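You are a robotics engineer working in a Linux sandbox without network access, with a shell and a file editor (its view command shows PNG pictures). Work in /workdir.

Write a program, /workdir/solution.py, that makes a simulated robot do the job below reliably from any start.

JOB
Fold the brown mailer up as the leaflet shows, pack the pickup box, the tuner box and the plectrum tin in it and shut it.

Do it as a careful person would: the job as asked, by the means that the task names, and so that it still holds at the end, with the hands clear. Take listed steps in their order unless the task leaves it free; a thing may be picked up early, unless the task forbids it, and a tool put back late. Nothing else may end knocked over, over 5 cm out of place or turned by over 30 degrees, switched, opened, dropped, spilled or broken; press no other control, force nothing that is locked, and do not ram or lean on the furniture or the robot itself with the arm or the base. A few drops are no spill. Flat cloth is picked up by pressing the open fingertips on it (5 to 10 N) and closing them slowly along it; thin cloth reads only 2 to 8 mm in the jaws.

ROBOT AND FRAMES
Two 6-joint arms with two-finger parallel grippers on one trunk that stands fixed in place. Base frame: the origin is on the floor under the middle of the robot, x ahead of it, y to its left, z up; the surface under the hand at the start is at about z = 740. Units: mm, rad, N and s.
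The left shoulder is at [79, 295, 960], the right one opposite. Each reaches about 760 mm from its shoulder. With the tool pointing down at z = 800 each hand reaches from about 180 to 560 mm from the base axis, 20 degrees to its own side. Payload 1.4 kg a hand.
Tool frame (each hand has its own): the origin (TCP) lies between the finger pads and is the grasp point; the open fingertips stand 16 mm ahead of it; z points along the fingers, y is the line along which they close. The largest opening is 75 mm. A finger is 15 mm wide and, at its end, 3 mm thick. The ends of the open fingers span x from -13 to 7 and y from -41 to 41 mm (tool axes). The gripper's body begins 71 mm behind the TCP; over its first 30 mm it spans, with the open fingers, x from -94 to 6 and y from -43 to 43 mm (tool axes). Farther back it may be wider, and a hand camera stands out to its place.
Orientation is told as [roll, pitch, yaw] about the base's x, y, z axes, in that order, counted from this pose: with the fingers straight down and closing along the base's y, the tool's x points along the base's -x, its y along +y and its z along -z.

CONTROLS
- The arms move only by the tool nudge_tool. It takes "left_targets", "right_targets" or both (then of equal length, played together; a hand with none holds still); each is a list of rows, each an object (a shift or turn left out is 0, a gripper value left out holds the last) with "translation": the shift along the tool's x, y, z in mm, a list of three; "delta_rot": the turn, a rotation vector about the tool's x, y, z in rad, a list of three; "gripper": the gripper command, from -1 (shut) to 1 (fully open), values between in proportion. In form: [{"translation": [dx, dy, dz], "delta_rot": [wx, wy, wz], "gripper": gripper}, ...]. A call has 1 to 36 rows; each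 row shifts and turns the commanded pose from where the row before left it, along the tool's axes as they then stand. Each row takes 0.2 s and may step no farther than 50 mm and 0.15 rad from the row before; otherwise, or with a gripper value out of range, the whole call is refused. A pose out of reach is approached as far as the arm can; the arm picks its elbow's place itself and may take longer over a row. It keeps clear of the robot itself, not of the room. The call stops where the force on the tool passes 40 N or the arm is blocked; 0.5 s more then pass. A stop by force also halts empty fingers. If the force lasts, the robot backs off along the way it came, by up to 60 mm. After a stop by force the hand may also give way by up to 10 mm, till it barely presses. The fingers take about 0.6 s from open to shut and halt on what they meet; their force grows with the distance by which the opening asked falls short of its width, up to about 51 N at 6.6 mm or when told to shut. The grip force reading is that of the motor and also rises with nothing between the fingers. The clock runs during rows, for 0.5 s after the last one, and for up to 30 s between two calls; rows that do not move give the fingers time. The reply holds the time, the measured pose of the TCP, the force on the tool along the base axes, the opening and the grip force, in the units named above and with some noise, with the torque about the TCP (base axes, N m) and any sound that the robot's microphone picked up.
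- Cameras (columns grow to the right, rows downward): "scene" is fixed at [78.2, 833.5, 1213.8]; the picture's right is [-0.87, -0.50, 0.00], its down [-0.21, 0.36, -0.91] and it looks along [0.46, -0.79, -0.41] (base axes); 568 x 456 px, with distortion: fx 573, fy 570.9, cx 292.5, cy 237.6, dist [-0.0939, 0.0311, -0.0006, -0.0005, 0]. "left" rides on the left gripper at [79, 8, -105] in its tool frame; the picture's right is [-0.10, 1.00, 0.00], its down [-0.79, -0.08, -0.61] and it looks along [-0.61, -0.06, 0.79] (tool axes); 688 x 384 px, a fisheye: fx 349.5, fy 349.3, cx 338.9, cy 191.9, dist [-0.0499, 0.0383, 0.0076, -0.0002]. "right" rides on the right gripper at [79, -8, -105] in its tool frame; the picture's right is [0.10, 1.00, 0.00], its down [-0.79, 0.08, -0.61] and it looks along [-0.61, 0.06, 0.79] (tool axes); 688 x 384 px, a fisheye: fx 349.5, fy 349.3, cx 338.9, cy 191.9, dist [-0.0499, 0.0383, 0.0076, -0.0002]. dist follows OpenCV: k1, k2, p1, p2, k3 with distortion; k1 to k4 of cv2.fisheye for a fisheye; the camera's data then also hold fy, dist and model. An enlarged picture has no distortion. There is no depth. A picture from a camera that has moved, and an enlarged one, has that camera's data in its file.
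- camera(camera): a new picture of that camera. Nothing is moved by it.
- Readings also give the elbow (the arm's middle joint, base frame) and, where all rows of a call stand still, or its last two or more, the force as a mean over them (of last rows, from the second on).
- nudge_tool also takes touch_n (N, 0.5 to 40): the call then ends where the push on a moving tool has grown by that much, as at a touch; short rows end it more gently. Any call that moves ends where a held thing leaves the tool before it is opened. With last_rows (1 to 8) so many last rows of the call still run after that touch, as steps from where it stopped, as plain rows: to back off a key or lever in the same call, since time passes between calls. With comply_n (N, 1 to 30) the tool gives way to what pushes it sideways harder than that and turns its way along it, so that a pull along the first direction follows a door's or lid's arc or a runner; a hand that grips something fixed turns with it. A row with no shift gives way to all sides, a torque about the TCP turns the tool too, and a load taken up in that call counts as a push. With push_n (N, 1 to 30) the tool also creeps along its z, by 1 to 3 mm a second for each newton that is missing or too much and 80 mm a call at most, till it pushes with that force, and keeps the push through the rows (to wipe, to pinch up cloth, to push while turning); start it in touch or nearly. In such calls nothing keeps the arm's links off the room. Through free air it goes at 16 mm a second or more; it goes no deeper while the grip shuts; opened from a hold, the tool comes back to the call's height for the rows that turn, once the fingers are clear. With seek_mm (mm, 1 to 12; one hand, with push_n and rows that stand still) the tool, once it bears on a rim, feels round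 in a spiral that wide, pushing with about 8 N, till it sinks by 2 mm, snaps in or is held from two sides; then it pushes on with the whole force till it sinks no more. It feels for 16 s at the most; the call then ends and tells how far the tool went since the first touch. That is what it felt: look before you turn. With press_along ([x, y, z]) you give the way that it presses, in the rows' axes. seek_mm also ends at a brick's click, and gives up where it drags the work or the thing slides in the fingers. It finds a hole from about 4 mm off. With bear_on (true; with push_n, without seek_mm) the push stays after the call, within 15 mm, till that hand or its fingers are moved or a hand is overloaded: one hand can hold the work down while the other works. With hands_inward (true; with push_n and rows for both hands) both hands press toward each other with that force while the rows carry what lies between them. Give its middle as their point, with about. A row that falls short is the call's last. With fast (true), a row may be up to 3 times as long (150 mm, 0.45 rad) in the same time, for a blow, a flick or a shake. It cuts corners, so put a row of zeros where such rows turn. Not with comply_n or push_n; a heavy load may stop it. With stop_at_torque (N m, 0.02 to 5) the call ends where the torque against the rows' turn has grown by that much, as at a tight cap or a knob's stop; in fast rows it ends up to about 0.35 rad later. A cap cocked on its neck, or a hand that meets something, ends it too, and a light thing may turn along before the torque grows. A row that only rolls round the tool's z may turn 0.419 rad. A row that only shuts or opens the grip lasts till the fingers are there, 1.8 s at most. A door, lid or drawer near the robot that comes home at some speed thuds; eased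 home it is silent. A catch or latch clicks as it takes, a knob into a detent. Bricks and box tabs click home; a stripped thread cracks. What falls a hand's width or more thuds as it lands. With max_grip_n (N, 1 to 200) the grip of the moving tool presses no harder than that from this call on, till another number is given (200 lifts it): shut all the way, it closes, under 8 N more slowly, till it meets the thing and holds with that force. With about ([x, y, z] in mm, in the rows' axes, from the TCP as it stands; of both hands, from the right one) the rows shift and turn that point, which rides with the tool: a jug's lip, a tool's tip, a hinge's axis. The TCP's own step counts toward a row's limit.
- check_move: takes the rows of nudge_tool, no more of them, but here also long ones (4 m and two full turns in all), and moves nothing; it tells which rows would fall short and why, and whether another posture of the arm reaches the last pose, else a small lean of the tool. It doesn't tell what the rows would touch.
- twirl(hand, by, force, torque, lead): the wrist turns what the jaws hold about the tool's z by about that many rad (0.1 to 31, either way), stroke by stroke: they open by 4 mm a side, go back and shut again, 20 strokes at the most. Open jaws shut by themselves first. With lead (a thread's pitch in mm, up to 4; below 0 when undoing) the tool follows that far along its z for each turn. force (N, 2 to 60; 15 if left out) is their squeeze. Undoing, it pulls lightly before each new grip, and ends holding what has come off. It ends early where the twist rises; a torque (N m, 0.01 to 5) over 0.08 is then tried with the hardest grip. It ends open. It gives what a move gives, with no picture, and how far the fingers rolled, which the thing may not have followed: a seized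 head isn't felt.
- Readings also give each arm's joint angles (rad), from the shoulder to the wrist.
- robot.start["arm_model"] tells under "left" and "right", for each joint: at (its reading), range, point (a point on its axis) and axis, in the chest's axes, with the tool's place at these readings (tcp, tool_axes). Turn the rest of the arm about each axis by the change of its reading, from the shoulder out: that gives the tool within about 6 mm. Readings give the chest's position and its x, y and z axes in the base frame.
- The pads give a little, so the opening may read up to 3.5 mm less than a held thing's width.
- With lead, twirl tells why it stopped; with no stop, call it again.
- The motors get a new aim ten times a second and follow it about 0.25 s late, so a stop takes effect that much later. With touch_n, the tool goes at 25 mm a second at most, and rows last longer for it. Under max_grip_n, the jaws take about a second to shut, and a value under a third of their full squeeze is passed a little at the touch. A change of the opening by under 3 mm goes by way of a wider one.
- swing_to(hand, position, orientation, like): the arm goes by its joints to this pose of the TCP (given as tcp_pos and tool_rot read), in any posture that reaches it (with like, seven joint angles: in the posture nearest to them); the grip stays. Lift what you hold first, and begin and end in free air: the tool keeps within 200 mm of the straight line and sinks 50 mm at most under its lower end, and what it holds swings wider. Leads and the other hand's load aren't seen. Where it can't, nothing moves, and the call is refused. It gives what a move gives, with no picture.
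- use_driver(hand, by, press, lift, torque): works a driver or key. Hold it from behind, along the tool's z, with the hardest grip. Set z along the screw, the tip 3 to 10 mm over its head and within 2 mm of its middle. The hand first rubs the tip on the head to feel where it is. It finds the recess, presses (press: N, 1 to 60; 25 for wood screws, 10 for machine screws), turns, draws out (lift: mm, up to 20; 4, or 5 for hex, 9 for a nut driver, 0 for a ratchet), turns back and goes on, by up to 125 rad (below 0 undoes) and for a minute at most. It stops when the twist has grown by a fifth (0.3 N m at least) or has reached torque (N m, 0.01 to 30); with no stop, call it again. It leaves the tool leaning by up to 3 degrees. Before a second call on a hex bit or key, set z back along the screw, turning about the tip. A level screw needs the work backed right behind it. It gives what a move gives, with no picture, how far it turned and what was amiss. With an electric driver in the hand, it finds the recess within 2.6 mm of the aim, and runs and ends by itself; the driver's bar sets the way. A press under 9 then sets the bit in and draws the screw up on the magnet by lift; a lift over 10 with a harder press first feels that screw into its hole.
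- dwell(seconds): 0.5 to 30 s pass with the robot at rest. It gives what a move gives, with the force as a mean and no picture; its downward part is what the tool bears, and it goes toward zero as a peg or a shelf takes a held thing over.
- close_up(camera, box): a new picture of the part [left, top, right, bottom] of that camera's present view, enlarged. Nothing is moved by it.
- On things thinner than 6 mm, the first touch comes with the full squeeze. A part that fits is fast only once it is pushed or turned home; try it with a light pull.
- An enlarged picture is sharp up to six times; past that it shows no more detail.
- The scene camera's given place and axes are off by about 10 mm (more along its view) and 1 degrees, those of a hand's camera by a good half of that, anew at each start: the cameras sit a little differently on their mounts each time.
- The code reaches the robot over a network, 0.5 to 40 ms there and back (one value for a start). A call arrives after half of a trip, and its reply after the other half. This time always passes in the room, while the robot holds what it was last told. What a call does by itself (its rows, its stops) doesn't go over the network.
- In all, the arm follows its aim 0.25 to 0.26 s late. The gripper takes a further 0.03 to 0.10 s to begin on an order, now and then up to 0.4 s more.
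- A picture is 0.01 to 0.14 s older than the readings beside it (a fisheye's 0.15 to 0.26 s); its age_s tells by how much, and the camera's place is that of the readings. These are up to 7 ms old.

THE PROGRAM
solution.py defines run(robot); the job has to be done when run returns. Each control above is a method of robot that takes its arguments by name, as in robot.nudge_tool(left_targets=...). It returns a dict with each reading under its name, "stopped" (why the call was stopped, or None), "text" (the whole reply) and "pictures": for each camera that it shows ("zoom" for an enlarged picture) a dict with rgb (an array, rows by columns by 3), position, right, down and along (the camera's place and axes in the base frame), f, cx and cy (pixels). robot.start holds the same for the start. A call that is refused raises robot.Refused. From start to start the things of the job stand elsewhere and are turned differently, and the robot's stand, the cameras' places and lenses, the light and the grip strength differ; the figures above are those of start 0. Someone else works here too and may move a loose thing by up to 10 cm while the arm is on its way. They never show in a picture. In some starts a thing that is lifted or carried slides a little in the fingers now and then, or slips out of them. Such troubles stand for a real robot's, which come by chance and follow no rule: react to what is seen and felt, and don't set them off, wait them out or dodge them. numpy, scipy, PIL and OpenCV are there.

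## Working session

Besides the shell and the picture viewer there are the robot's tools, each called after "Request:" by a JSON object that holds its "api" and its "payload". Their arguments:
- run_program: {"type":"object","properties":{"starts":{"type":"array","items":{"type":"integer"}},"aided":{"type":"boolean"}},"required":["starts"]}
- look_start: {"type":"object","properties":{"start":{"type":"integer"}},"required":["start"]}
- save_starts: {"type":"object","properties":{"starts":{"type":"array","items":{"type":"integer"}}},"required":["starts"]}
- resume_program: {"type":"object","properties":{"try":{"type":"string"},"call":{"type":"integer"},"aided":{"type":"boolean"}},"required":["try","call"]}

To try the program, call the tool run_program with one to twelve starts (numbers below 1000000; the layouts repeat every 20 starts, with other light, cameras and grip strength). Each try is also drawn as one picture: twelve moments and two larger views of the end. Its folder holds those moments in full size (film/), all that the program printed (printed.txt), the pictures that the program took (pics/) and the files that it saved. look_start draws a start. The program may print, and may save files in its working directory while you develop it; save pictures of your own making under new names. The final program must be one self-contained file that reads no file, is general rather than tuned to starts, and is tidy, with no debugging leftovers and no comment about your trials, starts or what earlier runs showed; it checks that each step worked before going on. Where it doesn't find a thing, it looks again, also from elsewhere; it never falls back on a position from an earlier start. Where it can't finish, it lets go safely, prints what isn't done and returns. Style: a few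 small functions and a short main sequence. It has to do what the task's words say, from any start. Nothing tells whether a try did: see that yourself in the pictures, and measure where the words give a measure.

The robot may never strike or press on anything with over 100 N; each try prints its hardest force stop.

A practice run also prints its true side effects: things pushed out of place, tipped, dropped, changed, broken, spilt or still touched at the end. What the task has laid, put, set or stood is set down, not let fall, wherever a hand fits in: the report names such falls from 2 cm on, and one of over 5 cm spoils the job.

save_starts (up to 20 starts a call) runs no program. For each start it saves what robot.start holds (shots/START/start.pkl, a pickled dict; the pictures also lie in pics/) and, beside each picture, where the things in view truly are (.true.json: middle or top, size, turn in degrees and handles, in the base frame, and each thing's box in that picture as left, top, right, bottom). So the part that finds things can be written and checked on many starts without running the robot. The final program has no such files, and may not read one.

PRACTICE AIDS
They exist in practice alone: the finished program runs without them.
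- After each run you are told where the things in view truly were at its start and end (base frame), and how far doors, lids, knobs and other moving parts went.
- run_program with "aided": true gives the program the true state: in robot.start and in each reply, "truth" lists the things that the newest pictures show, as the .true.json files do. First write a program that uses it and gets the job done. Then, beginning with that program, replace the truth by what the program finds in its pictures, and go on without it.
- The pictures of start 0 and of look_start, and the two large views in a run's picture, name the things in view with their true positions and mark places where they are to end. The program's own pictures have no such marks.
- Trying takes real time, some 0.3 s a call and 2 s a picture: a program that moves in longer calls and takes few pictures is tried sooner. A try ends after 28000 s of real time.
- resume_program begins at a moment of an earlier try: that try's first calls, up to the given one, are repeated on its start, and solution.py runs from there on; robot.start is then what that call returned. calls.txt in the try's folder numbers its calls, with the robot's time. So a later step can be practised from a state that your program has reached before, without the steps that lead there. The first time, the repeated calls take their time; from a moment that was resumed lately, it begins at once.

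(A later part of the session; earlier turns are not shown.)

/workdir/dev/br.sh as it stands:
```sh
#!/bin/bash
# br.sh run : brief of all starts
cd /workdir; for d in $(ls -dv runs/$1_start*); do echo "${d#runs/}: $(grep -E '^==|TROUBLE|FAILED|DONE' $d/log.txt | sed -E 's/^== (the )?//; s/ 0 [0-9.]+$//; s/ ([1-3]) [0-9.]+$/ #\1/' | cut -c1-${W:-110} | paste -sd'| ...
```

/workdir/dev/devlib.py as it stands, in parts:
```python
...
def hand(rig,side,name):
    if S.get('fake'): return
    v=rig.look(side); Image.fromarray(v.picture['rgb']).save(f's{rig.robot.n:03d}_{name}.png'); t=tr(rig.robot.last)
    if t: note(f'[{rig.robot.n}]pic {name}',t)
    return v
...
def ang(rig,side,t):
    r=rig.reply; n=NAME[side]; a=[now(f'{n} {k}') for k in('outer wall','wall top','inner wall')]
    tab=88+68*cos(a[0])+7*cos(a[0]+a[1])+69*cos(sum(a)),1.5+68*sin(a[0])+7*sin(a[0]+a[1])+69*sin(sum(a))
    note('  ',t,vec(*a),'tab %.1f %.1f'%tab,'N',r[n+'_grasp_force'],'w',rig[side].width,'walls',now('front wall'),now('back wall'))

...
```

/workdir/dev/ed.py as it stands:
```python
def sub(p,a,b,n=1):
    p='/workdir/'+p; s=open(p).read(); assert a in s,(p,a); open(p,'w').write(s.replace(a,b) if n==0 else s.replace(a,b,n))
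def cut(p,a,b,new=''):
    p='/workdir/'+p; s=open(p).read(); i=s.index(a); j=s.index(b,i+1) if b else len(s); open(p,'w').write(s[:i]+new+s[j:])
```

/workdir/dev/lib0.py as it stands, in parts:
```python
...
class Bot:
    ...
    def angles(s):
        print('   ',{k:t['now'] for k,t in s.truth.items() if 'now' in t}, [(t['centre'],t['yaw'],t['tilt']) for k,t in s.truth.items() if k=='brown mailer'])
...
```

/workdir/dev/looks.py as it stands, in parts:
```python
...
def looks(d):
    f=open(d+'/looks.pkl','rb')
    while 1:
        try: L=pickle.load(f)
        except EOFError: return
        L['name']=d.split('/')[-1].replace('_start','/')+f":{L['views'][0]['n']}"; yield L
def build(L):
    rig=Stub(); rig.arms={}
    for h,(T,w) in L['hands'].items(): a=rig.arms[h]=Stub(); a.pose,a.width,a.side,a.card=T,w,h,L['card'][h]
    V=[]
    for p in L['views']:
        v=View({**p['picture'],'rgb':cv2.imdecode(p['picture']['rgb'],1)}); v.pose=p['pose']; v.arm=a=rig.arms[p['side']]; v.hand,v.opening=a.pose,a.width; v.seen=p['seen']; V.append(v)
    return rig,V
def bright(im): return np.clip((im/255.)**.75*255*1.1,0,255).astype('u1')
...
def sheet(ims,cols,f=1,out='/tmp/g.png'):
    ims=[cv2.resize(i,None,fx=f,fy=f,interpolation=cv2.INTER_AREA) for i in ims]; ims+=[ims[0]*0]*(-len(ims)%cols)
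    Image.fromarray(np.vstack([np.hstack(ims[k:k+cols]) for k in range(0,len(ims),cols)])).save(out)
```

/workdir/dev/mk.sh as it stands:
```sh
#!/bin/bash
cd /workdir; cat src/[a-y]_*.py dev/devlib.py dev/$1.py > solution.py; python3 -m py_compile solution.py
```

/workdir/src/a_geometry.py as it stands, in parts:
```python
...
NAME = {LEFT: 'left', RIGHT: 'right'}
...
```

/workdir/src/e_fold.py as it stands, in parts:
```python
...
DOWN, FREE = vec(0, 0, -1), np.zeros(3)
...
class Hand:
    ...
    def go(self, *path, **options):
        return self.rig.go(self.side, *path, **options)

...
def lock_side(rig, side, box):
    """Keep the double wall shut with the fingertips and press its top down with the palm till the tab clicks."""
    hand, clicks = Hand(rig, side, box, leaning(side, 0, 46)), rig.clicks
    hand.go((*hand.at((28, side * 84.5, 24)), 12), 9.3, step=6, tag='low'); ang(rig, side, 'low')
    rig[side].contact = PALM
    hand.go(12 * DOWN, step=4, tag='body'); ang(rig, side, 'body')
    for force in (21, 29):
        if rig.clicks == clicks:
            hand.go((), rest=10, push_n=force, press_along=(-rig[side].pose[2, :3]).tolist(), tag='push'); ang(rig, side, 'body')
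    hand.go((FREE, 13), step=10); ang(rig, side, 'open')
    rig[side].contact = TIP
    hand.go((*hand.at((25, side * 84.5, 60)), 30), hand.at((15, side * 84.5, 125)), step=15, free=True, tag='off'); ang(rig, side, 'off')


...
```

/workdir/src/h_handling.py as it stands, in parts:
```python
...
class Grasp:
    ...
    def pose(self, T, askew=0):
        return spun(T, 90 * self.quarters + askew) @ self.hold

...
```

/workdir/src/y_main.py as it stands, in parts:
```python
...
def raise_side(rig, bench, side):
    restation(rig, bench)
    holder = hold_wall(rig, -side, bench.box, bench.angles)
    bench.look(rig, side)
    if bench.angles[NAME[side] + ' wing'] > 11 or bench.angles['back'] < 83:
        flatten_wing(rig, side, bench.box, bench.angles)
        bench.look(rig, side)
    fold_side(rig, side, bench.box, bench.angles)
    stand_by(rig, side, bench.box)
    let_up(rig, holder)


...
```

Request:
{"api": "resume_program", "payload": {"try": "074_start10", "call": 206, "aided": true}}

```text
start 10: the program ran to its end; ended at 978 s after 201 calls; force stops 0; side effects: none; picture: runs/080_start10/film.png
truly, at the start (base frame, mm): brown mailer middle [395.0, 80.0, 741.0], turned -104.0 degrees; pickup box middle [557.0, 276.0, 749.0], turned -118.0 degrees; brown mailer inside top [399.0, 79.0, 743.0], turned -104.0 degrees; tuner box middle [462.0, -190.0, 748.0], turned -165.0 degrees; plectrum tin middle [612.0, -156.0, 748.0], turned 160.0 degrees; brown mailer front wall middle [313.0, 100.0, 741.0], turned to 0.0 degrees (shut 90.0, open 0.0); brown mailer left front ear middle [339.0, 204.0, 741.0], turned to -0.0 degrees (shut 90.0, open 0.0); yellow power lead middle [335.0, -475.0, 743.0]; brown mailer left outer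 wall middle [424.0, 199.0, 741.0], turned to -0.0 degrees (shut 90.0, open 0.0); brown mailer right front ear middle [288.0, -5.0, 741.0], turned to -0.0 degrees (shut 90.0, open 0.0); red patch lead middle [334.0, -355.0, 743.0]; brown mailer left wall top middle [433.0, 235.0, 741.0], turned to -0.0 degrees (shut 90.0, open 0.0); yellow plug middle [423.0, -445.0, 745.0], turned -90.0 degrees; brown mailer right outer wall middle [366.0, -39.0, 741.0], turned to -0.0 degrees (shut 90.0, open 0.0); brown mailer back wall middle [479.0, 59.0, 741.0], turned to -0.0 degrees (shut 90.0, open 0.0); yellow plug middle [423.0, -505.0, 745.0], turned -90.0 degrees
truly, at the end (base frame, mm): brown mailer middle [398.0, -1.0, 741.0], turned -89.0 degrees; brown mailer left wall top middle [397.0, 85.0, 809.0], turned to 94.1 degrees (shut 90.0, open 0.0); brown mailer right wall top middle [399.0, -86.0, 810.0], turned to 80.4 degrees (shut 90.0, open 0.0); brown mailer left outer wall middle [397.0, 88.0, 776.0], turned to 89.6 degrees (shut 90.0, open 0.0); brown mailer right outer wall middle [399.0, -89.0, 776.0], turned to 89.7 degrees (shut 90.0, open 0.0); brown mailer right inner wall middle [399.0, -82.0, 778.0], turned to 98.9 degrees (shut 90.0, open 0.0); brown mailer left inner wall middle [397.0, 81.0, 776.0], turned to 85.3 degrees (shut 90.0, open 0.0); brown mailer left lid wing middle [399.0, 71.0, 783.0], turned to 103.2 degrees (shut 90.0, open 0.0); brown mailer lid middle [398.0, -1.0, 807.0], turned to 91.6 degrees (shut 90.0, open 0.0); brown mailer front wall middle [346.0, -1.0, 775.0], turned to 89.4 degrees (shut 90.0, open 0.0); red patch lead middle [334.0, -355.0, 743.0]; red plug middle [433.0, -325.0, 747.0], turned -90.0 degrees; brown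 mailer back wall middle [449.0, 0.0, 776.0], turned to 91.0 degrees (shut 90.0, open 0.0); red plug middle [433.0, -385.0, 747.0], turned -90.0 degrees; yellow plug middle [423.0, -445.0, 745.0], turned -90.0 degrees; yellow power lead middle [335.0, -475.0, 743.0]
truly, parts that move: brown mailer front wall turns from 90 (shut) to 0 (open) degrees: 0 at the start, 0 to 90.5 on the way, 89.4 at the end; brown mailer left front ear turns from 90 (shut) to 0 (open) degrees: -0 at the start, -0 to 90.3 on the way, 89.4 at the end; brown mailer left outer wall turns from 90 (shut) to 0 (open) degrees: -0 at the start, -0 to 90.4 on the way, 89.6 at the end; brown mailer right front ear turns from 90 (shut) to 0 (open) degrees: -0 at the start, -0 to 100 on the way, 89.5 at the end; brown mailer left wall top turns from 90 (shut) to 0 (open) degrees: -0 at the start, -0 to 94.4 on the way, 94.1 at the end; brown mailer right outer wall turns from 90 (shut) to 0 (open) degrees: -0 at the start, -0 to 90.6 on the way, 89.7 at the end; brown mailer back wall turns from 90 (shut) to 0 (open) degrees: -0 at the start, -0 to 91.1 on the way, 91 at the end; brown mailer right lid wing turns from 90 (shut) to 0 (open) degrees: 42.2 at the start, 0.3 to 172 on the way, 103.2 at the end
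```

```bash
cd /workdir; dev/br.sh 080; grep -E -A5 'push' runs/080_start10/log.txt | cut -c1-150 | grep -E 'push|off'; awk '/== the lid/,0' runs/080_start10/log.txt | grep -vE 'FAR|mark|\]pic' | cut -c1-150
```

```text
080_start10: right side|left side|packing the pickup box|packing the tuner box|packing the plectrum tin|lid's wings|shutting the lid|DONE 977.9
[237]push r:28,-91,22 e0,-6,-3 F-6,-2,22 w9 heard: click riw=100 rwt=80
[239]off r:13,-87,109 e-2,-2,-16 F-0,-0,-0 w30 bm@390,-4,742,0,0
   off [89.6 81.5 97.8] tab 80.2 1.6 N 0.2 w 29.7 walls 88.7 82.2
== the lid's wings 0 835.5
[345]gripped l:63,68,116 e-1,-0,1 F-1,0,-0 w2 pt@405,-2,786,2,0 l=-1 bw=85
[347]look [384.8   0.3   1. ] f=90 b=85 lfe=90 lbe=89 lo=90 lt=83 li=96 rfe=90 rbe=89 ro=90 rt=81 ri=98 rw=13
[348] r:63,-97,118 e-1,-0,-1 F1,0,-1 w60 bm@391,-5,742,0,0 pb@407,-7,752,180,0 tb@403,-2,770,0,0 pt@405,-3,786,2,0
[349]gripped r:63,-98,118 e-1,-0,-1 F1,-0,0 w2 bm@391,-5,741,1,0 tb@403,-2,769,0,0 pt@405,-3,786,3,0 rlw=0
[350]bent r:52,-95,120 e-2,-1,1 F-2,0,-1 w2 bm@390,-5,742,0,0 pb@406,-7,752,180,0 tb@402,-2,770,0,0 pt@404,-3,786,2,0 rlw=33
[351]let go r:25,-143,152 e-0,2,2 F1,1,-2 w44 pb@407,-7,752,180,0 tb@403,-1,770,0,0 pt@405,-2,786,3,0 rlw=22
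[352]behind r:95,-117,113 e-1,-2,-2 F2,-1,-0 w41 bm@391,-5,742,1,0 tb@403,-1,769,1,0
[353]round r:58,-46,121 e0,-4,2 F2,0,0 w17 bm@393,-4,742,1,0 pb@409,-5,752,181,0 tb@405,0,769,1,0 pt@407,-1,786,3,0 rlw=157
[354]squeezed r:60,-45,121 e-1,-5,2 F-2,-2,0 w6 bm@391,-1,742,0,0 pb@407,-2,752,179,0 tb@404,3,770,0,0 pt@406,2,786,2,0 rlw=172 llw=2
   N 50.2
[355] l:67,154,156 e-1,-1,1 F-1,-0,0 w40 bm@392,4,742,-2,0 pb@408,1,752,177,0 tb@405,7,770,-2,0 pt@407,6,786,0,0
[356] l:-79,171,169 e3,-0,-1 F1,1,0 w75 pb@408,2,752,177,0
[357]look [386.7   9.3  -1. ] f=90 b=85 lfe=90 lbe=89 lo=90 lt=83 li=96 rfe=90 rbe=89 ro=90 rt=81 ri=98 rw=172
[358] l:63,97,117 e-1,-0,-1 F2,0,-0 w60 bm@392,5,742,-3,0 pb@408,3,752,177,0 tb@405,8,770,-3,0 pt@407,7,786,0,0
[359]gripped l:63,98,121 e-0,1,2 F0,0,1 w2 bm@392,5,742,-2,0 pb@408,3,753,177,0 tb@405,8,770,-2,0
[360]bent l:53,97,122 e-0,3,2 F-0,-1,0 w2 bm@392,6,742,-2,0 pb@409,4,752,177,0 tb@405,9,770,-2,0 pt@407,8,786,0,0 llw=33
[361]let go l:25,145,150 e0,1,-0 F1,-1,-1 w44 pb@408,4,752,177,0 llw=26
[362]behind l:93,115,114 e-3,0,-2 F-0,-0,0 w40 tb@405,10,770,-2,0
[363]round l:58,50,120 e1,8,1 F-2,2,0 w17 bm@393,6,742,-3,0 pb@409,3,752,177,0 tb@406,9,770,-3,0 pt@408,8,786,0,0 llw=156
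[364]squeezed l:62,47,120 e1,8,1 F-1,3,0 w6 bm@394,4,742,-2,0 pb@410,2,752,178,0 tb@407,7,770,-2,0 pt@409,6,786,0,0 llw=172
   N 49.8
[366]off l:65,143,123 e1,0,4 F-5,-2,0 w55 r:64,-142,123 e-1,1,4 F-1,-0,-0 w54 bm@397,2,741,0,0 pb@413,0,752,179,0 tb@409,5,769,0,0 pt@412,4,786,2,0 rl
[369]look [391.7   7.4   1. ] f=90 b=85 lfe=90 lbe=89 lo=90 lt=83 li=96 lw=104 rfe=90 rbe=89 ro=90 rt=81 ri=98 rw=104
== shutting the lid 0 917.3
[371]hold l:-2,86,58 e-0,1,-5 F3,3,21 w14 bm@397,1,741,0,0 pb@413,-1,752,179,0 tb@410,4,769,0,0 pt@412,3,786,2,0 lwt=94 liw=85
[372]bear l:-2,86,58 e-0,2,-6 F1,2,22 w14 
[373] r:-88,-168,172 e-0,1,2 F0,0,1 w75 bm@397,0,741,0,0
[374]look [391.8   5.4   1. ] f=90 b=85 lfe=90 lbe=90 lo=90 lt=94 li=85 lw=104 rfe=90 rbe=89 ro=90 rt=81 ri=98 rw=104
[376]gripped r:72,-46,191 e0,0,-1 F1,-1,1 w2 tb@409,4,769,0,0
[377]c84 r:61,-47,191 e-1,-1,0 F1,0,1 w2 tb@410,4,769,0,0 tf=22
[378]c84 r:51,-48,185 e0,-2,1 F-2,-0,2 w2 tf=52
[379]c78 r:58,-49,174 e2,-3,2 F-3,-1,4 w2 tf=90 l=-8
[380]c100 r:19,-45,178 e0,1,3 F2,-0,-1 w2 tb@409,4,769,0,0 tf=63 l=10
[381]c115 r:-3,-45,173 e3,1,6 F2,1,3 w2 tf=54 l=16
[382]c126 r:-21,-45,165 e1,1,8 F1,-2,4 w2 bm@397,0,742,0,0 tb@409,4,770,0,0 tf=47 l=26
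[383]c118 r:-8,-47,171 e2,-1,6 F-1,1,3 w2 bm@397,0,741,0,0 tb@409,4,769,0,0 tf=50 l=20
[384]c109 r:6,-47,178 e1,-1,4 F-1,-1,1 w2 l=12
[385]let go r:-23,-113,191 e-0,1,2 F-0,2,-1 w44 pb@413,-2,752,179,0 l=10 bw=91 tf=44
[387]look [391.8   5.4   1. ] f=90 b=91 l=10 f=44 lfe=90 lbe=90 lo=90 lt=94 li=85 lw=103 rfe=90 rbe=89 ro=90 rt=81 ri=98 rw=103
[388]above r:30,-1,209 e-0,-1,1 F-4,-3,-1 w75 pt@412,2,786,2,0
[389]s118 r:4,0,170 e1,0,1 F-2,-1,0 w75 tf=66 l=20
[390]s128 r:-11,1,146 e1,1,2 F4,2,2 w75 tf=77 l=32
[391]s132 r:-15,-1,125 e-2,-1,-1 F-0,0,2 w75 tf=87 l=40
[392]s134 r:-8,-1,114 e-0,-1,-0 F-1,0,3 w75 tf=105
[393]s136 r:-2,1,108 e-2,1,2 F-2,1,3 w75 tf=115 l=37
[394]s140 r:-4,1,99 e-6,1,0 F-2,1,2 w75 l=44
[395]in r:-10,1,81 e2,1,1 F-2,0,3 w55 bm@398,0,741,1,0 pb@414,-2,752,180,0 tb@410,4,769,0,0 pt@413,3,786,2,0 l=70
[397]off flap r:-19,2,82 e4,2,1 F-0,-1,3 w66 pt@413,2,786,2,0 tf=102
[398]pressed r:-29,0,71 e7,0,0 F0,-0,6 w74 l=92 tf=88
[399]off r:-34,-1,165 e3,-1,-4 F-4,-2,-1 w74 
[400] l:-0,87,65 e2,1,2 F-3,1,3 w12 bm@398,-1,741,1,0 pb@414,-3,752,180,0 tb@411,2,769,0,0
[401] l:-3,101,67 e-1,1,-5 F1,-0,-2 w12 pb@414,-2,752,180,0 tb@410,3,769,0,0 pt@413,2,786,3,0
[406]look [392.8   4.4   2. ] f=89 b=91 l=92 f=88 lfe=89 lbe=90 lo=90 lt=94 li=85 lw=103 rfe=90 rbe=90 ro=90 rt=80 ri=99 rw=103
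DONE 977.9
```

```bash
cd /workdir; ls runs/080_start10/ runs/080_start10/film | tr '\n' ' '; grep -E -A12 'rolled' runs/080_start10/log.txt | cut -c1-130 | grep -E '^   |click|push'; cat > /tmp/t12.py <<'E'
from looks import *
ims=[]
for L in list(looks('/workdir/runs/080_start10')):
    rig,V=build(L); v=V[-1]; im=bright(v.picture['rgb']); cv2.putText(im,L['name']+' '+L['job']+' '+str(len(V)),(3,20),0,.8,(255,255,255),2); ims.append(im)
sheet([ims[k] for k in (0,2,5,8,9,10,11,12,-1)],3,.8)
E
dev/py /tmp/t12.py
```

```text
runs/080_start10/: calls.txt film film.png log.txt looks.pkl mark206.pkl mark246.pkl mark282.pkl mark303.pkl mark323.pkl mark343.pkl mark369.pkl pics printed.txt s396_in.png s407_end.png solution.py  runs/080_start10/film: 00_542s.png 01_574s.png 02_607s.png 03_642s.png 04_678s.png 05_716s.png 06_754s.png 07_794s.png 08_840s.png 09_884s.png 10_931s.png 11_978s.png    low [ 90.4  54.9 122.5] tab 79.1 4.5 N 9.5 w 10.1 walls 89.5 82.3
   [234] left the tool
   [235] left the tool
   body [ 90.4  59.9 119.7] tab 81.4 4.0 N 5.8 w 9.2 walls 88.6 82.2
[237]push r:28,-91,22 e0,-6,-3 F-6,-2,22 w9 heard: click riw=100 rwt=80
   body [89.8 80.5 99.8] tab 81.5 1.7 N 6.9 w 9.4 walls 88.6 82.2
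   open [89.6 81.5 97.8] tab 80.2 1.6 N 1.2 w 13.5 walls 88.6 82.2
   off [89.6 81.5 97.8] tab 80.2 1.6 N 0.2 w 29.7 walls 88.7 82.2
   low [ 90.4  68.8 107.5] tab 77.0 3.1 N 12.3 w 10.9 walls 90.3 85.7
[273]body l:25,85,20 e-3,1,-4 F1,-2,8 w10 heard: click liw=97 lwt=83
   body [89.7 83.  97.4] tab 81.5 1.4 N 4.1 w 9.7 walls 90.3 85.7
   open [89.6 83.2 96.2] tab 80.3 1.4 N 0.1 w 13.6 walls 90.3 85.7
   off [89.6 83.2 96.2] tab 80.3 1.4 N 0.0 w 29.6 walls 90.3 85.7
```

View /tmp/g.png

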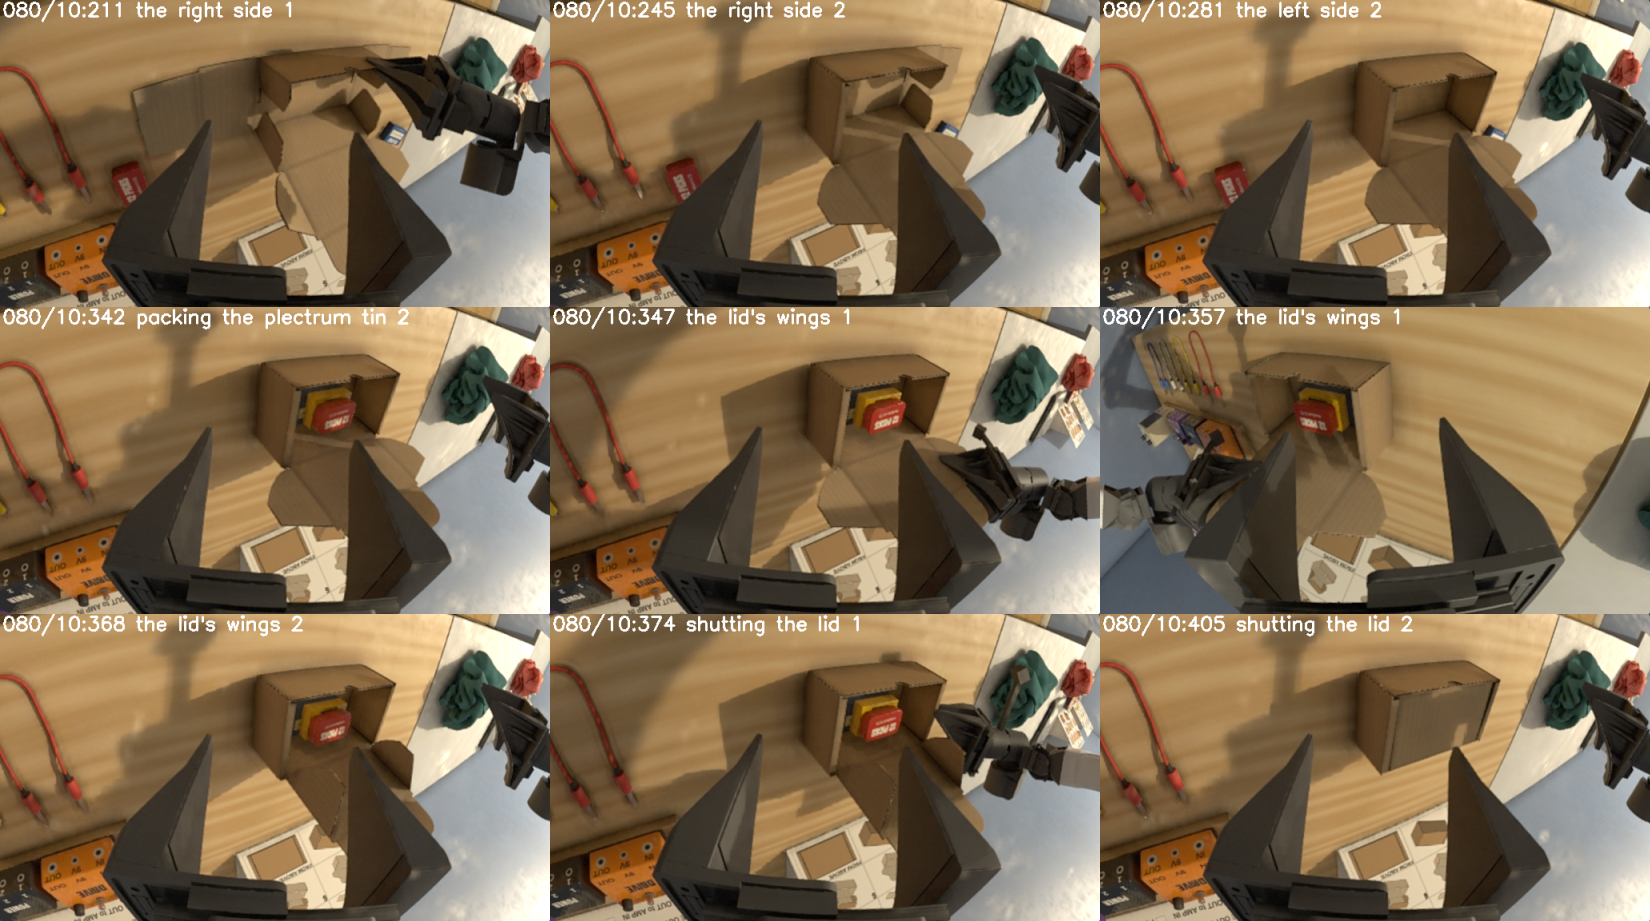

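```bash
cd /workdir && dev/py - <<'E'
from ed import *
cut('src/e_fold.py',"    for force in (21, 29):","    hand.go((FREE, 13)",'''    for force in (25, 30):
        hand.go((), rest=12, push_n=force, press_along=(-rig[side].pose[2, :3]).tolist(), tag='push'); ang(rig, side, 'body')
        if rig.clicks > clicks:
            break
''')
sub('src/y_main.py',"    if bench.angles[NAME[side] + ' wing'] > 11 or bench.angles['back'] < 83:","    if bench.angles[NAME[side] + ' outer'] < 30:")
E
dev/mk.sh e27; python3 dev/dry.py 1
```

```text
1 lane -35 t 833 calls 292 the right side/around:r6; shutting the/c126:r13
```

Request:
{"api": "run_program", "payload": {"starts": [1,3,5,7,9,11,12,13,14,17], "aided": true}}

```text
start 1: the program ran to its end; ended at 1008 s after 425 calls; force stops 0; side effects: none; picture: runs/081_start1/film.png
truly, at the start (base frame, mm): brown mailer middle [295.0, -7.0, 741.0], turned -94.0 degrees; pickup box middle [431.0, 192.0, 749.0], turned -141.0 degrees; brown mailer inside top [299.0, -8.0, 743.0], turned -94.0 degrees; tuner box middle [381.0, -296.0, 748.0], turned -81.0 degrees; plectrum tin middle [508.0, -230.0, 748.0], turned -123.0 degrees; brown mailer right inner wall middle [280.0, -203.0, 741.0], turned to -0.0 degrees (shut 90.0, open 0.0); brown mailer right wall top middle [283.0, -167.0, 741.0], turned to -0.0 degrees (shut 90.0, open 0.0); brown mailer right back ear middle [370.0, -121.0, 741.0], turned to 0.0 degrees (shut 90.0, open 0.0); brown mailer right outer wall middle [286.0, -130.0, 741.0], turned to -0.0 degrees (shut 90.0, open 0.0); brown mailer right lid wing middle [455.0, -122.0, 741.0], turned to 0.0 degrees (shut 90.0, open 0.0); brown mailer left front ear middle [219.0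, 106.0, 741.0], turned to -0.0 degrees (shut 90.0, open 0.0); brown mailer left outer wall middle [304.0, 115.0, 741.0], turned to -0.0 degrees (shut 90.0, open 0.0); brown mailer right front ear middle [203.0, -109.0, 741.0], turned to -0.0 degrees (shut 90.0, open 0.0); brown mailer front wall middle [210.0, -1.0, 741.0], turned to 0.0 degrees (shut 90.0, open 0.0); brown mailer left wall top middle [306.0, 152.0, 741.0], turned to -0.0 degrees (shut 90.0, open 0.0); brown mailer left inner wall middle [309.0, 188.0, 741.0], turned to -0.0 degrees (shut 90.0, open 0.0)
truly, at the end (base frame, mm): brown mailer middle [366.0, -30.0, 741.0], turned -104.0 degrees; pickup box middle [378.0, -37.0, 752.0], turned 74.0 degrees; brown mailer inside top [370.0, -31.0, 743.0], turned -104.0 degrees; tuner box middle [377.0, -31.0, 769.0], turned -106.0 degrees; plectrum tin middle [377.0, -30.0, 786.0], turned -105.0 degrees; brown mailer right lid wing middle [358.0, -102.0, 847.0], turned to 103.1 degrees (shut 90.0, open 0.0); brown mailer right wall top middle [345.0, -113.0, 810.0], turned to 90.4 degrees (shut 90.0, open 0.0); brown mailer left lid wing middle [394.0, 37.0, 847.0], turned to 103.1 degrees (shut 90.0, open 0.0); brown mailer left wall top middle [387.0, 52.0, 809.0], turned to 93.2 degrees (shut 90.0, open 0.0); brown mailer right outer wall middle [344.0, -116.0, 776.0], turned to 89.6 degrees (shut 90.0, open 0.0); brown mailer left front ear middle [359.0, 60.0, 774.0], turned to 89.8 degrees (shut 90.0, open 0.0); brown mailer right inner wall middle [346.0, -109.0, 776.0], turned to 89.0 degrees (shut 90.0, open 0.0); brown mailer tuck flap middle [355.0, -27.0, 918.0], turned to 41.1 degrees (shut 90.0, open 0.0); brown mailer left outer wall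 middle [388.0, 56.0, 776.0], turned to 89.6 degrees (shut 90.0, open 0.0); brown mailer left inner wall middle [387.0, 49.0, 776.0], turned to 86.1 degrees (shut 90.0, open 0.0); brown mailer lid middle [398.0, -38.0, 856.0], turned to 19.2 degrees (shut 90.0, open 0.0)
truly, parts that move: brown mailer right inner wall turns from 90 (shut) to 0 (open) degrees: -0 at the start, -0 to 127.8 on the way, 89 at the end; brown mailer right wall top turns from 90 (shut) to 0 (open) degrees: -0 at the start, -0.1 to 91.5 on the way, 90.4 at the end; brown mailer right back ear turns from 90 (shut) to 0 (open) degrees: 0 at the start, -19.8 to 140.1 on the way, 89.5 at the end; brown mailer right outer wall turns from 90 (shut) to 0 (open) degrees: -0 at the start, -0 to 90.5 on the way, 89.6 at the end; brown mailer right lid wing turns from 90 (shut) to 0 (open) degrees: 0 at the start, -0.5 to 172 on the way, 103.1 at the end; brown mailer left front ear turns from 90 (shut) to 0 (open) degrees: -0 at the start, -4.8 to 161.6 on the way, 89.8 at the end; brown mailer left outer wall turns from 90 (shut) to 0 (open) degrees: -0 at the start, -0 to 90.4 on the way, 89.6 at the end; brown mailer right front ear turns from 90 (shut) to 0 (open) degrees: -0 at the start, -4.8 to 159.9 on the way, 89.5 at the end

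start 3: the program ran to its end; ended at 670 s after 266 calls; force stops 0; side effects: none; picture: runs/081_start3/film.png
truly, at the start (base frame, mm): brown mailer middle [311.0, 18.0, 741.0], turned -112.0 degrees; pickup box middle [516.0, 202.0, 749.0], turned -166.0 degrees; brown mailer inside top [314.0, 17.0, 743.0], turned -112.0 degrees; tuner box middle [367.0, -304.0, 748.0], turned 29.0 degrees; plectrum tin middle [393.0, -217.0, 748.0], turned 9.0 degrees; brown mailer front wall middle [232.0, 50.0, 741.0], turned to 0.0 degrees (shut 90.0, open 0.0); brown mailer left front ear middle [273.0, 150.0, 741.0], turned to -0.0 degrees (shut 90.0, open 0.0); brown mailer left outer wall middle [357.0, 132.0, 741.0], turned to -0.0 degrees (shut 90.0, open 0.0); brown mailer right inner wall middle [237.0, -164.0, 741.0], turned to -0.0 degrees (shut 90.0, open 0.0); brown mailer right wall top middle [250.0, -130.0, 741.0], turned to -0.0 degrees (shut 90.0, open 0.0); brown mailer right outer wall middle [264.0, -95.0, 741.0], turned to -0.0 degrees (shut 90.0, open 0.0); brown mailer right back ear middle [348.0, -113.0, 741.0], turned to 0.0 degrees (shut 90.0, open 0.0); brown mailer left wall top middle [371.0, 166.0, 741.0], turned to -0.0 degrees (shut 90.0, open 0.0); brown mailer right front ear middle [192.0, -50.0, 741.0], turned to -0.0 degrees (shut 90.0, open 0.0); brown mailer back wall middle [390.0, -14.0, 741.0], turned to -0.0 degrees (shut 90.0, open 0.0); brown mailer left inner wall middle [384.0, 200.0, 741.0], turned to -0.0 degrees (shut 90.0, open 0.0)
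truly, at the end (base frame, mm): brown mailer middle [379.0, 21.0, 741.0], turned -91.0 degrees; pickup box middle [511.0, 250.0, 749.0], turned 179.0 degrees; brown mailer inside top [383.0, 21.0, 743.0], turned -91.0 degrees; tuner box middle [574.0, -297.0, 748.0], turned -1.0 degrees; plectrum tin middle [478.0, -278.0, 748.0], turned 0.0 degrees; brown mailer right inner wall middle [377.0, -91.0, 811.0], turned to 68.5 degrees (shut 90.0, open 0.0); brown mailer right wall top middle [376.0, -118.0, 791.0], turned to 37.2 degrees (shut 90.0, open 0.0); brown mailer right front ear middle [344.0, -63.0, 777.0], turned to 89.2 degrees (shut 90.0, open 0.0); brown mailer left front ear middle [348.0, 105.0, 777.0], turned to 94.2 degrees (shut 90.0, open 0.0); brown mailer right outer wall middle [377.0, -93.0, 764.0], turned to 42.1 degrees (shut 90.0, open 0.0); brown mailer left inner wall middle [384.0, 217.0, 743.0], turned to 0.0 degrees (shut 90.0, open 0.0); brown mailer left wall top middle [383.0, 181.0, 742.0], turned to 0.1 degrees (shut 90.0, open 0.0); brown mailer right back ear middle [427.0, -67.0, 781.0], turned to 85.5 degrees (shut 90.0, open 0.0); brown mailer left outer wall middle [382.0, 144.0, 742.0], turned to 0.6 degrees (shut 90.0, open 0.0); brown mailer right lid wing middle [486.0, -83.0, 844.0], turned to 11.2 degrees (shut 90.0, open 0.0); brown mailer left back ear middle [431.0, 107.0, 781.0], turned to 85.3 degrees (shut 90.0, open 0.0)
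truly, parts that move: brown mailer front wall turns from 90 (shut) to 0 (open) degrees: 0 at the start, 0 to 137.6 on the way, 82.2 at the end; brown mailer left front ear turns from 90 (shut) to 0 (open) degrees: -0 at the start, -5.5 to 157.5 on the way, 94.2 at the end; brown mailer left outer wall turns from 90 (shut) to 0 (open) degrees: -0 at the start, -0 to 3.3 on the way, 0.6 at the end; brown mailer right inner wall turns from 90 (shut) to 0 (open) degrees: -0 at the start, -0 to 125.2 on the way, 68.5 at the end; brown mailer right wall top turns from 90 (shut) to 0 (open) degrees: -0 at the start, -0.1 to 67.5 on the way, 37.2 at the end; brown mailer right outer wall turns from 90 (shut) to 0 (open) degrees: -0 at the start, -0 to 90.5 on the way, 42.1 at the end; brown mailer right back ear turns from 90 (shut) to 0 (open) degrees: 0 at the start, -4.5 to 143.2 on the way, 85.5 at the end; brown mailer left wall top turns from 90 (shut) to 0 (open) degrees: -0 at the start, -0 to 0.2 on the way, 0.1 at the end

start 5: the program ran to its end; ended at 1046 s after 435 calls; force stops 0; side effects: none; picture: runs/081_start5/film.png
truly, at the start (base frame, mm): brown mailer middle [351.0, 14.0, 741.0], turned -78.0 degrees; pickup box middle [577.0, 213.0, 749.0], turned -113.0 degrees; brown mailer inside top [355.0, 14.0, 743.0], turned -78.0 degrees; tuner box middle [424.0, -273.0, 748.0], turned -86.0 degrees; plectrum tin middle [563.0, -224.0, 748.0], turned 77.0 degrees; brown mailer left outer wall middle [325.0, 133.0, 741.0], turned to -0.0 degrees (shut 90.0, open 0.0); brown mailer left front ear middle [246.0, 101.0, 741.0], turned to -0.0 degrees (shut 90.0, open 0.0); brown mailer left wall top middle [317.0, 170.0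, 741.0], turned to -0.0 degrees (shut 90.0, open 0.0); brown mailer front wall middle [268.0, -5.0, 741.0], turned to 0.0 degrees (shut 90.0, open 0.0); brown mailer left back ear middle [410.0, 137.0, 741.0], turned to 0.0 degrees (shut 90.0, open 0.0); brown mailer back wall middle [435.0, 32.0, 741.0], turned to -0.0 degrees (shut 90.0, open 0.0); brown mailer left inner wall middle [309.0, 205.0, 741.0], turned to -0.0 degrees (shut 90.0, open 0.0); brown mailer right front ear middle [292.0, -110.0, 741.0], turned to -0.0 degrees (shut 90.0, open 0.0); brown mailer left lid wing middle [494.0, 149.0, 741.0], turned to 0.0 degrees (shut 90.0, open 0.0); brown mailer right inner wall middle [393.0, -178.0, 741.0], turned to -0.0 degrees (shut 90.0, open 0.0); brown mailer right wall top middle [385.0, -143.0, 741.0], turned to -0.0 degrees (shut 90.0, open 0.0)
truly, at the end (base frame, mm): brown mailer middle [369.0, -30.0, 741.0], turned -101.0 degrees; pickup box middle [383.0, -33.0, 752.0], turned 78.0 degrees; brown mailer inside top [372.0, -31.0, 743.0], turned -101.0 degrees; tuner box middle [379.0, -29.0, 769.0], turned -102.0 degrees; plectrum tin middle [381.0, -30.0, 786.0], turned 78.0 degrees; brown mailer right lid wing middle [367.0, -103.0, 849.0], turned to 103.1 degrees (shut 90.0, open 0.0); brown mailer right wall top middle [353.0, -114.0, 809.0], turned to 91.0 degrees (shut 90.0, open 0.0); brown mailer left lid wing middle [393.0, 38.0, 849.0], turned to 103.0 degrees (shut 90.0, open 0.0); brown mailer left wall top middle [384.0, 53.0, 809.0], turned to 94.4 degrees (shut 90.0, open 0.0); brown mailer right outer wall middle [352.0, -117.0, 776.0], turned to 89.6 degrees (shut 90.0, open 0.0); brown mailer right inner wall middle [353.0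, -110.0, 776.0], turned to 88.4 degrees (shut 90.0, open 0.0); brown mailer tuck flap middle [360.0, -29.0, 918.0], turned to 44.3 degrees (shut 90.0, open 0.0); brown mailer left outer wall middle [385.0, 57.0, 776.0], turned to 89.6 degrees (shut 90.0, open 0.0); brown mailer left inner wall middle [384.0, 50.0, 776.0], turned to 85.0 degrees (shut 90.0, open 0.0); brown mailer lid middle [402.0, -37.0, 857.0], turned to 17.4 degrees (shut 90.0, open 0.0); brown mailer front wall middle [318.0, -21.0, 775.0], turned to 89.7 degrees (shut 90.0, open 0.0)
truly, parts that move: brown mailer left outer wall turns from 90 (shut) to 0 (open) degrees: -0 at the start, -0.1 to 90.4 on the way, 89.6 at the end; brown mailer left front ear turns from 90 (shut) to 0 (open) degrees: -0 at the start, -6.4 to 157.7 on the way, 89.8 at the end; brown mailer left wall top turns from 90 (shut) to 0 (open) degrees: -0 at the start, -0.1 to 94.7 on the way, 94.4 at the end; brown mailer front wall turns from 90 (shut) to 0 (open) degrees: 0 at the start, 0 to 138.1 on the way, 89.7 at the end; brown mailer left back ear turns from 90 (shut) to 0 (open) degrees: 0 at the start, -25 to 145.7 on the way, 89.5 at the end; brown mailer back wall turns from 90 (shut) to 0 (open) degrees: -0 at the start, -0.1 to 145.5 on the way, 91.1 at the end; brown mailer left inner wall turns from 90 (shut) to 0 (open) degrees: -0 at the start, -0 to 96.3 on the way, 85 at the end; brown mailer right front ear turns from 90 (shut) to 0 (open) degrees: -0 at the start, -6.4 to 159.3 on the way, 89.5 at the end

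start 7: the program ran to its end; ended at 909 s after 404 calls; force stops 0; side effects: none; picture: runs/081_start7/film.png
truly, at the start (base frame, mm): brown mailer middle [371.0, -60.0, 741.0], turned -84.0 degrees; pickup box middle [613.0, 226.0, 749.0], turned -120.0 degrees; brown mailer inside top [374.0, -60.0, 743.0], turned -84.0 degrees; tuner box middle [579.0, -242.0, 748.0], turned -23.0 degrees; plectrum tin middle [673.0, -204.0, 748.0], turned -109.0 degrees; brown mailer right outer wall middle [382.0, -182.0, 741.0], turned to -0.0 degrees (shut 90.0, open 0.0); brown mailer right wall top middle [386.0, -219.0, 741.0], turned to -0.0 degrees (shut 90.0, open 0.0); brown mailer right front ear middle [297.0, -175.0, 741.0], turned to -0.0 degrees (shut 90.0, open 0.0); brown mailer right inner wall middle [389.0, -255.0, 741.0], turned to -0.0 degrees (shut 90.0, open 0.0); brown mailer right back ear middle [465.0, -159.0, 741.0], turned to 0.0 degrees (shut 90.0, open 0.0); brown mailer front wall middle [286.0, -68.0, 741.0], turned to 0.0 degrees (shut 90.0, open 0.0); brown mailer left front ear middle [276.0, 39.0, 741.0], turned to -0.0 degrees (shut 90.0, open 0.0); brown mailer back wall middle [456.0, -52.0, 741.0], turned to -0.0 degrees (shut 90.0, open 0.0); brown mailer left wall top middle [355.0, 99.0, 741.0], turned to -0.0 degrees (shut 90.0, open 0.0); brown mailer left outer wall middle [359.0, 62.0, 741.0], turned to -0.0 degrees (shut 90.0, open 0.0); brown mailer left inner wall middle [352.0, 135.0, 741.0], turned to -0.0 degrees (shut 90.0, open 0.0)
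truly, at the end (base frame, mm): brown mailer middle [400.0, 13.0, 741.0], turned -90.0 degrees; pickup box middle [416.0, 13.0, 752.0], turned 90.0 degrees; brown mailer inside top [404.0, 13.0, 743.0], turned -90.0 degrees; tuner box middle [413.0, 13.0, 769.0], turned 89.0 degrees; plectrum tin middle [592.0, -179.0, 748.0], turned 2.0 degrees; brown mailer right wall top middle [401.0, -72.0, 810.0], turned to 79.3 degrees (shut 90.0, open 0.0); brown mailer left wall top middle [400.0, 98.0, 810.0], turned to 86.9 degrees (shut 90.0, open 0.0); brown mailer left lid wing middle [458.0, 114.0, 859.0], turned to 18.7 degrees (shut 90.0, open 0.0); brown mailer right lid wing middle [467.0, -88.0, 858.0], turned to 0.4 degrees (shut 90.0, open 0.0); brown mailer right outer wall middle [401.0, -75.0, 776.0], turned to 89.7 degrees (shut 90.0, open 0.0); brown mailer left outer wall middle [400.0, 102.0, 776.0], turned to 89.6 degrees (shut 90.0, open 0.0); brown mailer right inner wall middle [401.0, -68.0, 778.0], turned to 100.0 degrees (shut 90.0, open 0.0); brown mailer left inner wall middle [400.0, 95.0, 777.0], turned to 92.5 degrees (shut 90.0, open 0.0); brown mailer right back ear middle [433.0, -72.0, 777.0], turned to 89.4 degrees (shut 90.0, open 0.0); brown mailer left back ear middle [433.0, 98.0, 777.0], turned to 89.4 degrees (shut 90.0, open 0.0); brown mailer front wall middle [349.0, 13.0, 775.0], turned to 90.8 degrees (shut 90.0, open 0.0)
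truly, parts that move: brown mailer right outer wall turns from 90 (shut) to 0 (open) degrees: -0 at the start, -0 to 90.5 on the way, 89.7 at the end; brown mailer right wall top turns from 90 (shut) to 0 (open) degrees: -0 at the start, -0 to 80.5 on the way, 79.3 at the end; brown mailer right front ear turns from 90 (shut) to 0 (open) degrees: -0 at the start, -0 to 159.4 on the way, 89.5 at the end; brown mailer right inner wall turns from 90 (shut) to 0 (open) degrees: -0 at the start, -0 to 126.5 on the way, 100 at the end; brown mailer right back ear turns from 90 (shut) to 0 (open) degrees: 0 at the start, -7 to 142.7 on the way, 89.4 at the end; brown mailer front wall turns from 90 (shut) to 0 (open) degrees: 0 at the start, 0 to 131.7 on the way, 90.8 at the end; brown mailer left front ear turns from 90 (shut) to 0 (open) degrees: -0 at the start, -0 to 157.9 on the way, 89.9 at the end; brown mailer back wall turns from 90 (shut) to 0 (open) degrees: -0 at the start, -0 to 138.4 on the way, 83 at the end

start 9: the program ran to its end; ended at 661 s after 260 calls; force stops 0; side effects: none; picture: runs/081_start9/film.png
truly, at the start (base frame, mm): brown mailer middle [267.0, 1.0, 741.0], turned -107.0 degrees; pickup box middle [424.0, 263.0, 749.0], turned 32.0 degrees; brown mailer inside top [271.0, 0.0, 743.0], turned -107.0 degrees; tuner box middle [600.0, -200.0, 748.0], turned 57.0 degrees; plectrum tin middle [346.0, -235.0, 748.0], turned 17.0 degrees; brown mailer right back ear middle [316.0, -127.0, 741.0], turned to 0.0 degrees (shut 90.0, open 0.0); brown mailer right lid wing middle [399.0, -146.0, 741.0], turned to 0.0 degrees (shut 90.0, open 0.0); red plug middle [333.0, -325.0, 747.0], turned -90.0 degrees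; brown mailer right wall top middle [221.0, -152.0, 741.0], turned to -0.0 degrees (shut 90.0, open 0.0); brown mailer left outer wall middle [303.0, 118.0, 741.0], turned to -0.0 degrees (shut 90.0, open 0.0); brown mailer right inner wall middle [210.0, -187.0, 741.0], turned to -0.0 degrees (shut 90.0, open 0.0); brown mailer right outer wall middle [231.0, -117.0, 741.0], turned to -0.0 degrees (shut 90.0, open 0.0); brown mailer left wall top middle [314.0, 154.0, 741.0], turned to -0.0 degrees (shut 90.0, open 0.0); brown mailer left back ear middle [379.0, 79.0, 741.0], turned to 0.0 degrees (shut 90.0, open 0.0); brown mailer left inner wall middle [324.0, 188.0, 741.0], turned to -0.0 degrees (shut 90.0, open 0.0); brown mailer left front ear middle [218.0, 128.0, 741.0], turned to -0.0 degrees (shut 90.0, open 0.0)
truly, at the end (base frame, mm): brown mailer middle [365.0, 81.0, 741.0], turned -97.0 degrees; pickup box middle [505.0, 303.0, 749.0], turned -1.0 degrees; brown mailer inside top [369.0, 81.0, 743.0], turned -97.0 degrees; plectrum tin middle [324.0, -255.0, 748.0], turned 0.0 degrees; brown mailer right wall top middle [349.0, -52.0, 796.0], turned to 37.0 degrees (shut 90.0, open 0.0); brown mailer right inner wall middle [353.0, -23.0, 813.0], turned to 69.4 degrees (shut 90.0, open 0.0); brown mailer left front ear middle [341.0, 169.0, 777.0], turned to 91.9 degrees (shut 90.0, open 0.0); brown mailer right outer wall middle [352.0, -29.0, 767.0], turned to 48.1 degrees (shut 90.0, open 0.0); brown mailer right front ear middle [321.0, 1.0, 777.0], turned to 91.0 degrees (shut 90.0, open 0.0); brown mailer right lid wing middle [460.0, -33.0, 845.0], turned to 8.6 degrees (shut 90.0, open 0.0); brown mailer right back ear middle [403.0,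 -13.0, 781.0], turned to 80.1 degrees (shut 90.0, open 0.0); brown mailer left wall top middle [384.0, 240.0, 742.0], turned to 0.0 degrees (shut 90.0, open 0.0); brown mailer left inner wall middle [388.0, 276.0, 742.0], turned to 0.0 degrees (shut 90.0, open 0.0); brown mailer left outer wall middle [380.0, 203.0, 742.0], turned to 0.0 degrees (shut 90.0, open 0.0); brown mailer left back ear middle [423.0, 161.0, 781.0], turned to 87.0 degrees (shut 90.0, open 0.0); brown mailer left lid wing middle [487.0, 169.0, 843.0], turned to 0.2 degrees (shut 90.0, open 0.0)
truly, parts that move: brown mailer right back ear turns from 90 (shut) to 0 (open) degrees: 0 at the start, -5.8 to 134.5 on the way, 80.1 at the end; brown mailer right lid wing turns from 90 (shut) to 0 (open) degrees: 0 at the start, -1.7 to 59.3 on the way, 8.6 at the end; brown mailer right wall top turns from 90 (shut) to 0 (open) degrees: -0 at the start, -0 to 67.1 on the way, 37 at the end; brown mailer left outer wall turns from 90 (shut) to 0 (open) degrees: -0 at the start, -0 to 3 on the way, 0 at the end; brown mailer right inner wall turns from 90 (shut) to 0 (open) degrees: -0 at the start, -0 to 120.9 on the way, 69.4 at the end; brown mailer right outer wall turns from 90 (shut) to 0 (open) degrees: -0 at the start, -0.1 to 90.4 on the way, 48.1 at the end; brown mailer left wall top turns from 90 (shut) to 0 (open) degrees: -0 at the start, -0 to 0.1 on the way, 0 at the end; brown mailer left back ear turns from 90 (shut) to 0 (open) degrees: 0 at the start, -1.2 to 146.1 on the way, 87 at the end

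start 11: the program ran to its end; ended at 231 s after 136 calls; force stops 2, the hardest at 44 N; side effects: none; picture: runs/081_start11/film.png
truly, at the start (base frame, mm): brown mailer middle [306.0, 58.0, 741.0], turned -89.0 degrees; pickup box middle [563.0, 291.0, 749.0], turned -32.0 degrees; brown mailer inside top [310.0, 58.0, 743.0], turned -89.0 degrees; tuner box middle [446.0, -137.0, 748.0], turned -48.0 degrees; plectrum tin middle [472.0, -229.0, 748.0], turned -157.0 degrees; brown mailer right wall top middle [310.0, -102.0, 741.0], turned to -0.0 degrees (shut 90.0, open 0.0); brown mailer right inner wall middle [311.0, -138.0, 741.0], turned to -0.0 degrees (shut 90.0, open 0.0); brown mailer right outer wall middle [309.0, -65.0, 741.0], turned to -0.0 degrees (shut 90.0, open 0.0); brown mailer left outer wall middle [303.0, 180.0, 741.0], turned to -0.0 degrees (shut 90.0, open 0.0); brown mailer left wall top middle [302.0, 218.0, 741.0], turned to -0.0 degrees (shut 90.0, open 0.0); brown mailer left back ear middle [387.0, 168.0, 741.0], turned to 0.0 degrees (shut 90.0, open 0.0); brown mailer left front ear middle [219.0, 163.0, 741.0], turned to -0.0 degrees (shut 90.0, open 0.0); brown mailer right back ear middle [393.0, -48.0, 741.0], turned to 0.0 degrees (shut 90.0, open 0.0); brown mailer back wall middle [392.0, 60.0, 741.0], turned to -0.0 degrees (shut 90.0, open 0.0); brown mailer right front ear middle [225.0, -52.0, 741.0], turned to -0.0 degrees (shut 90.0, open 0.0); brown mailer front wall middle [221.0, 56.0, 741.0], turned to 0.0 degrees (shut 90.0, open 0.0)
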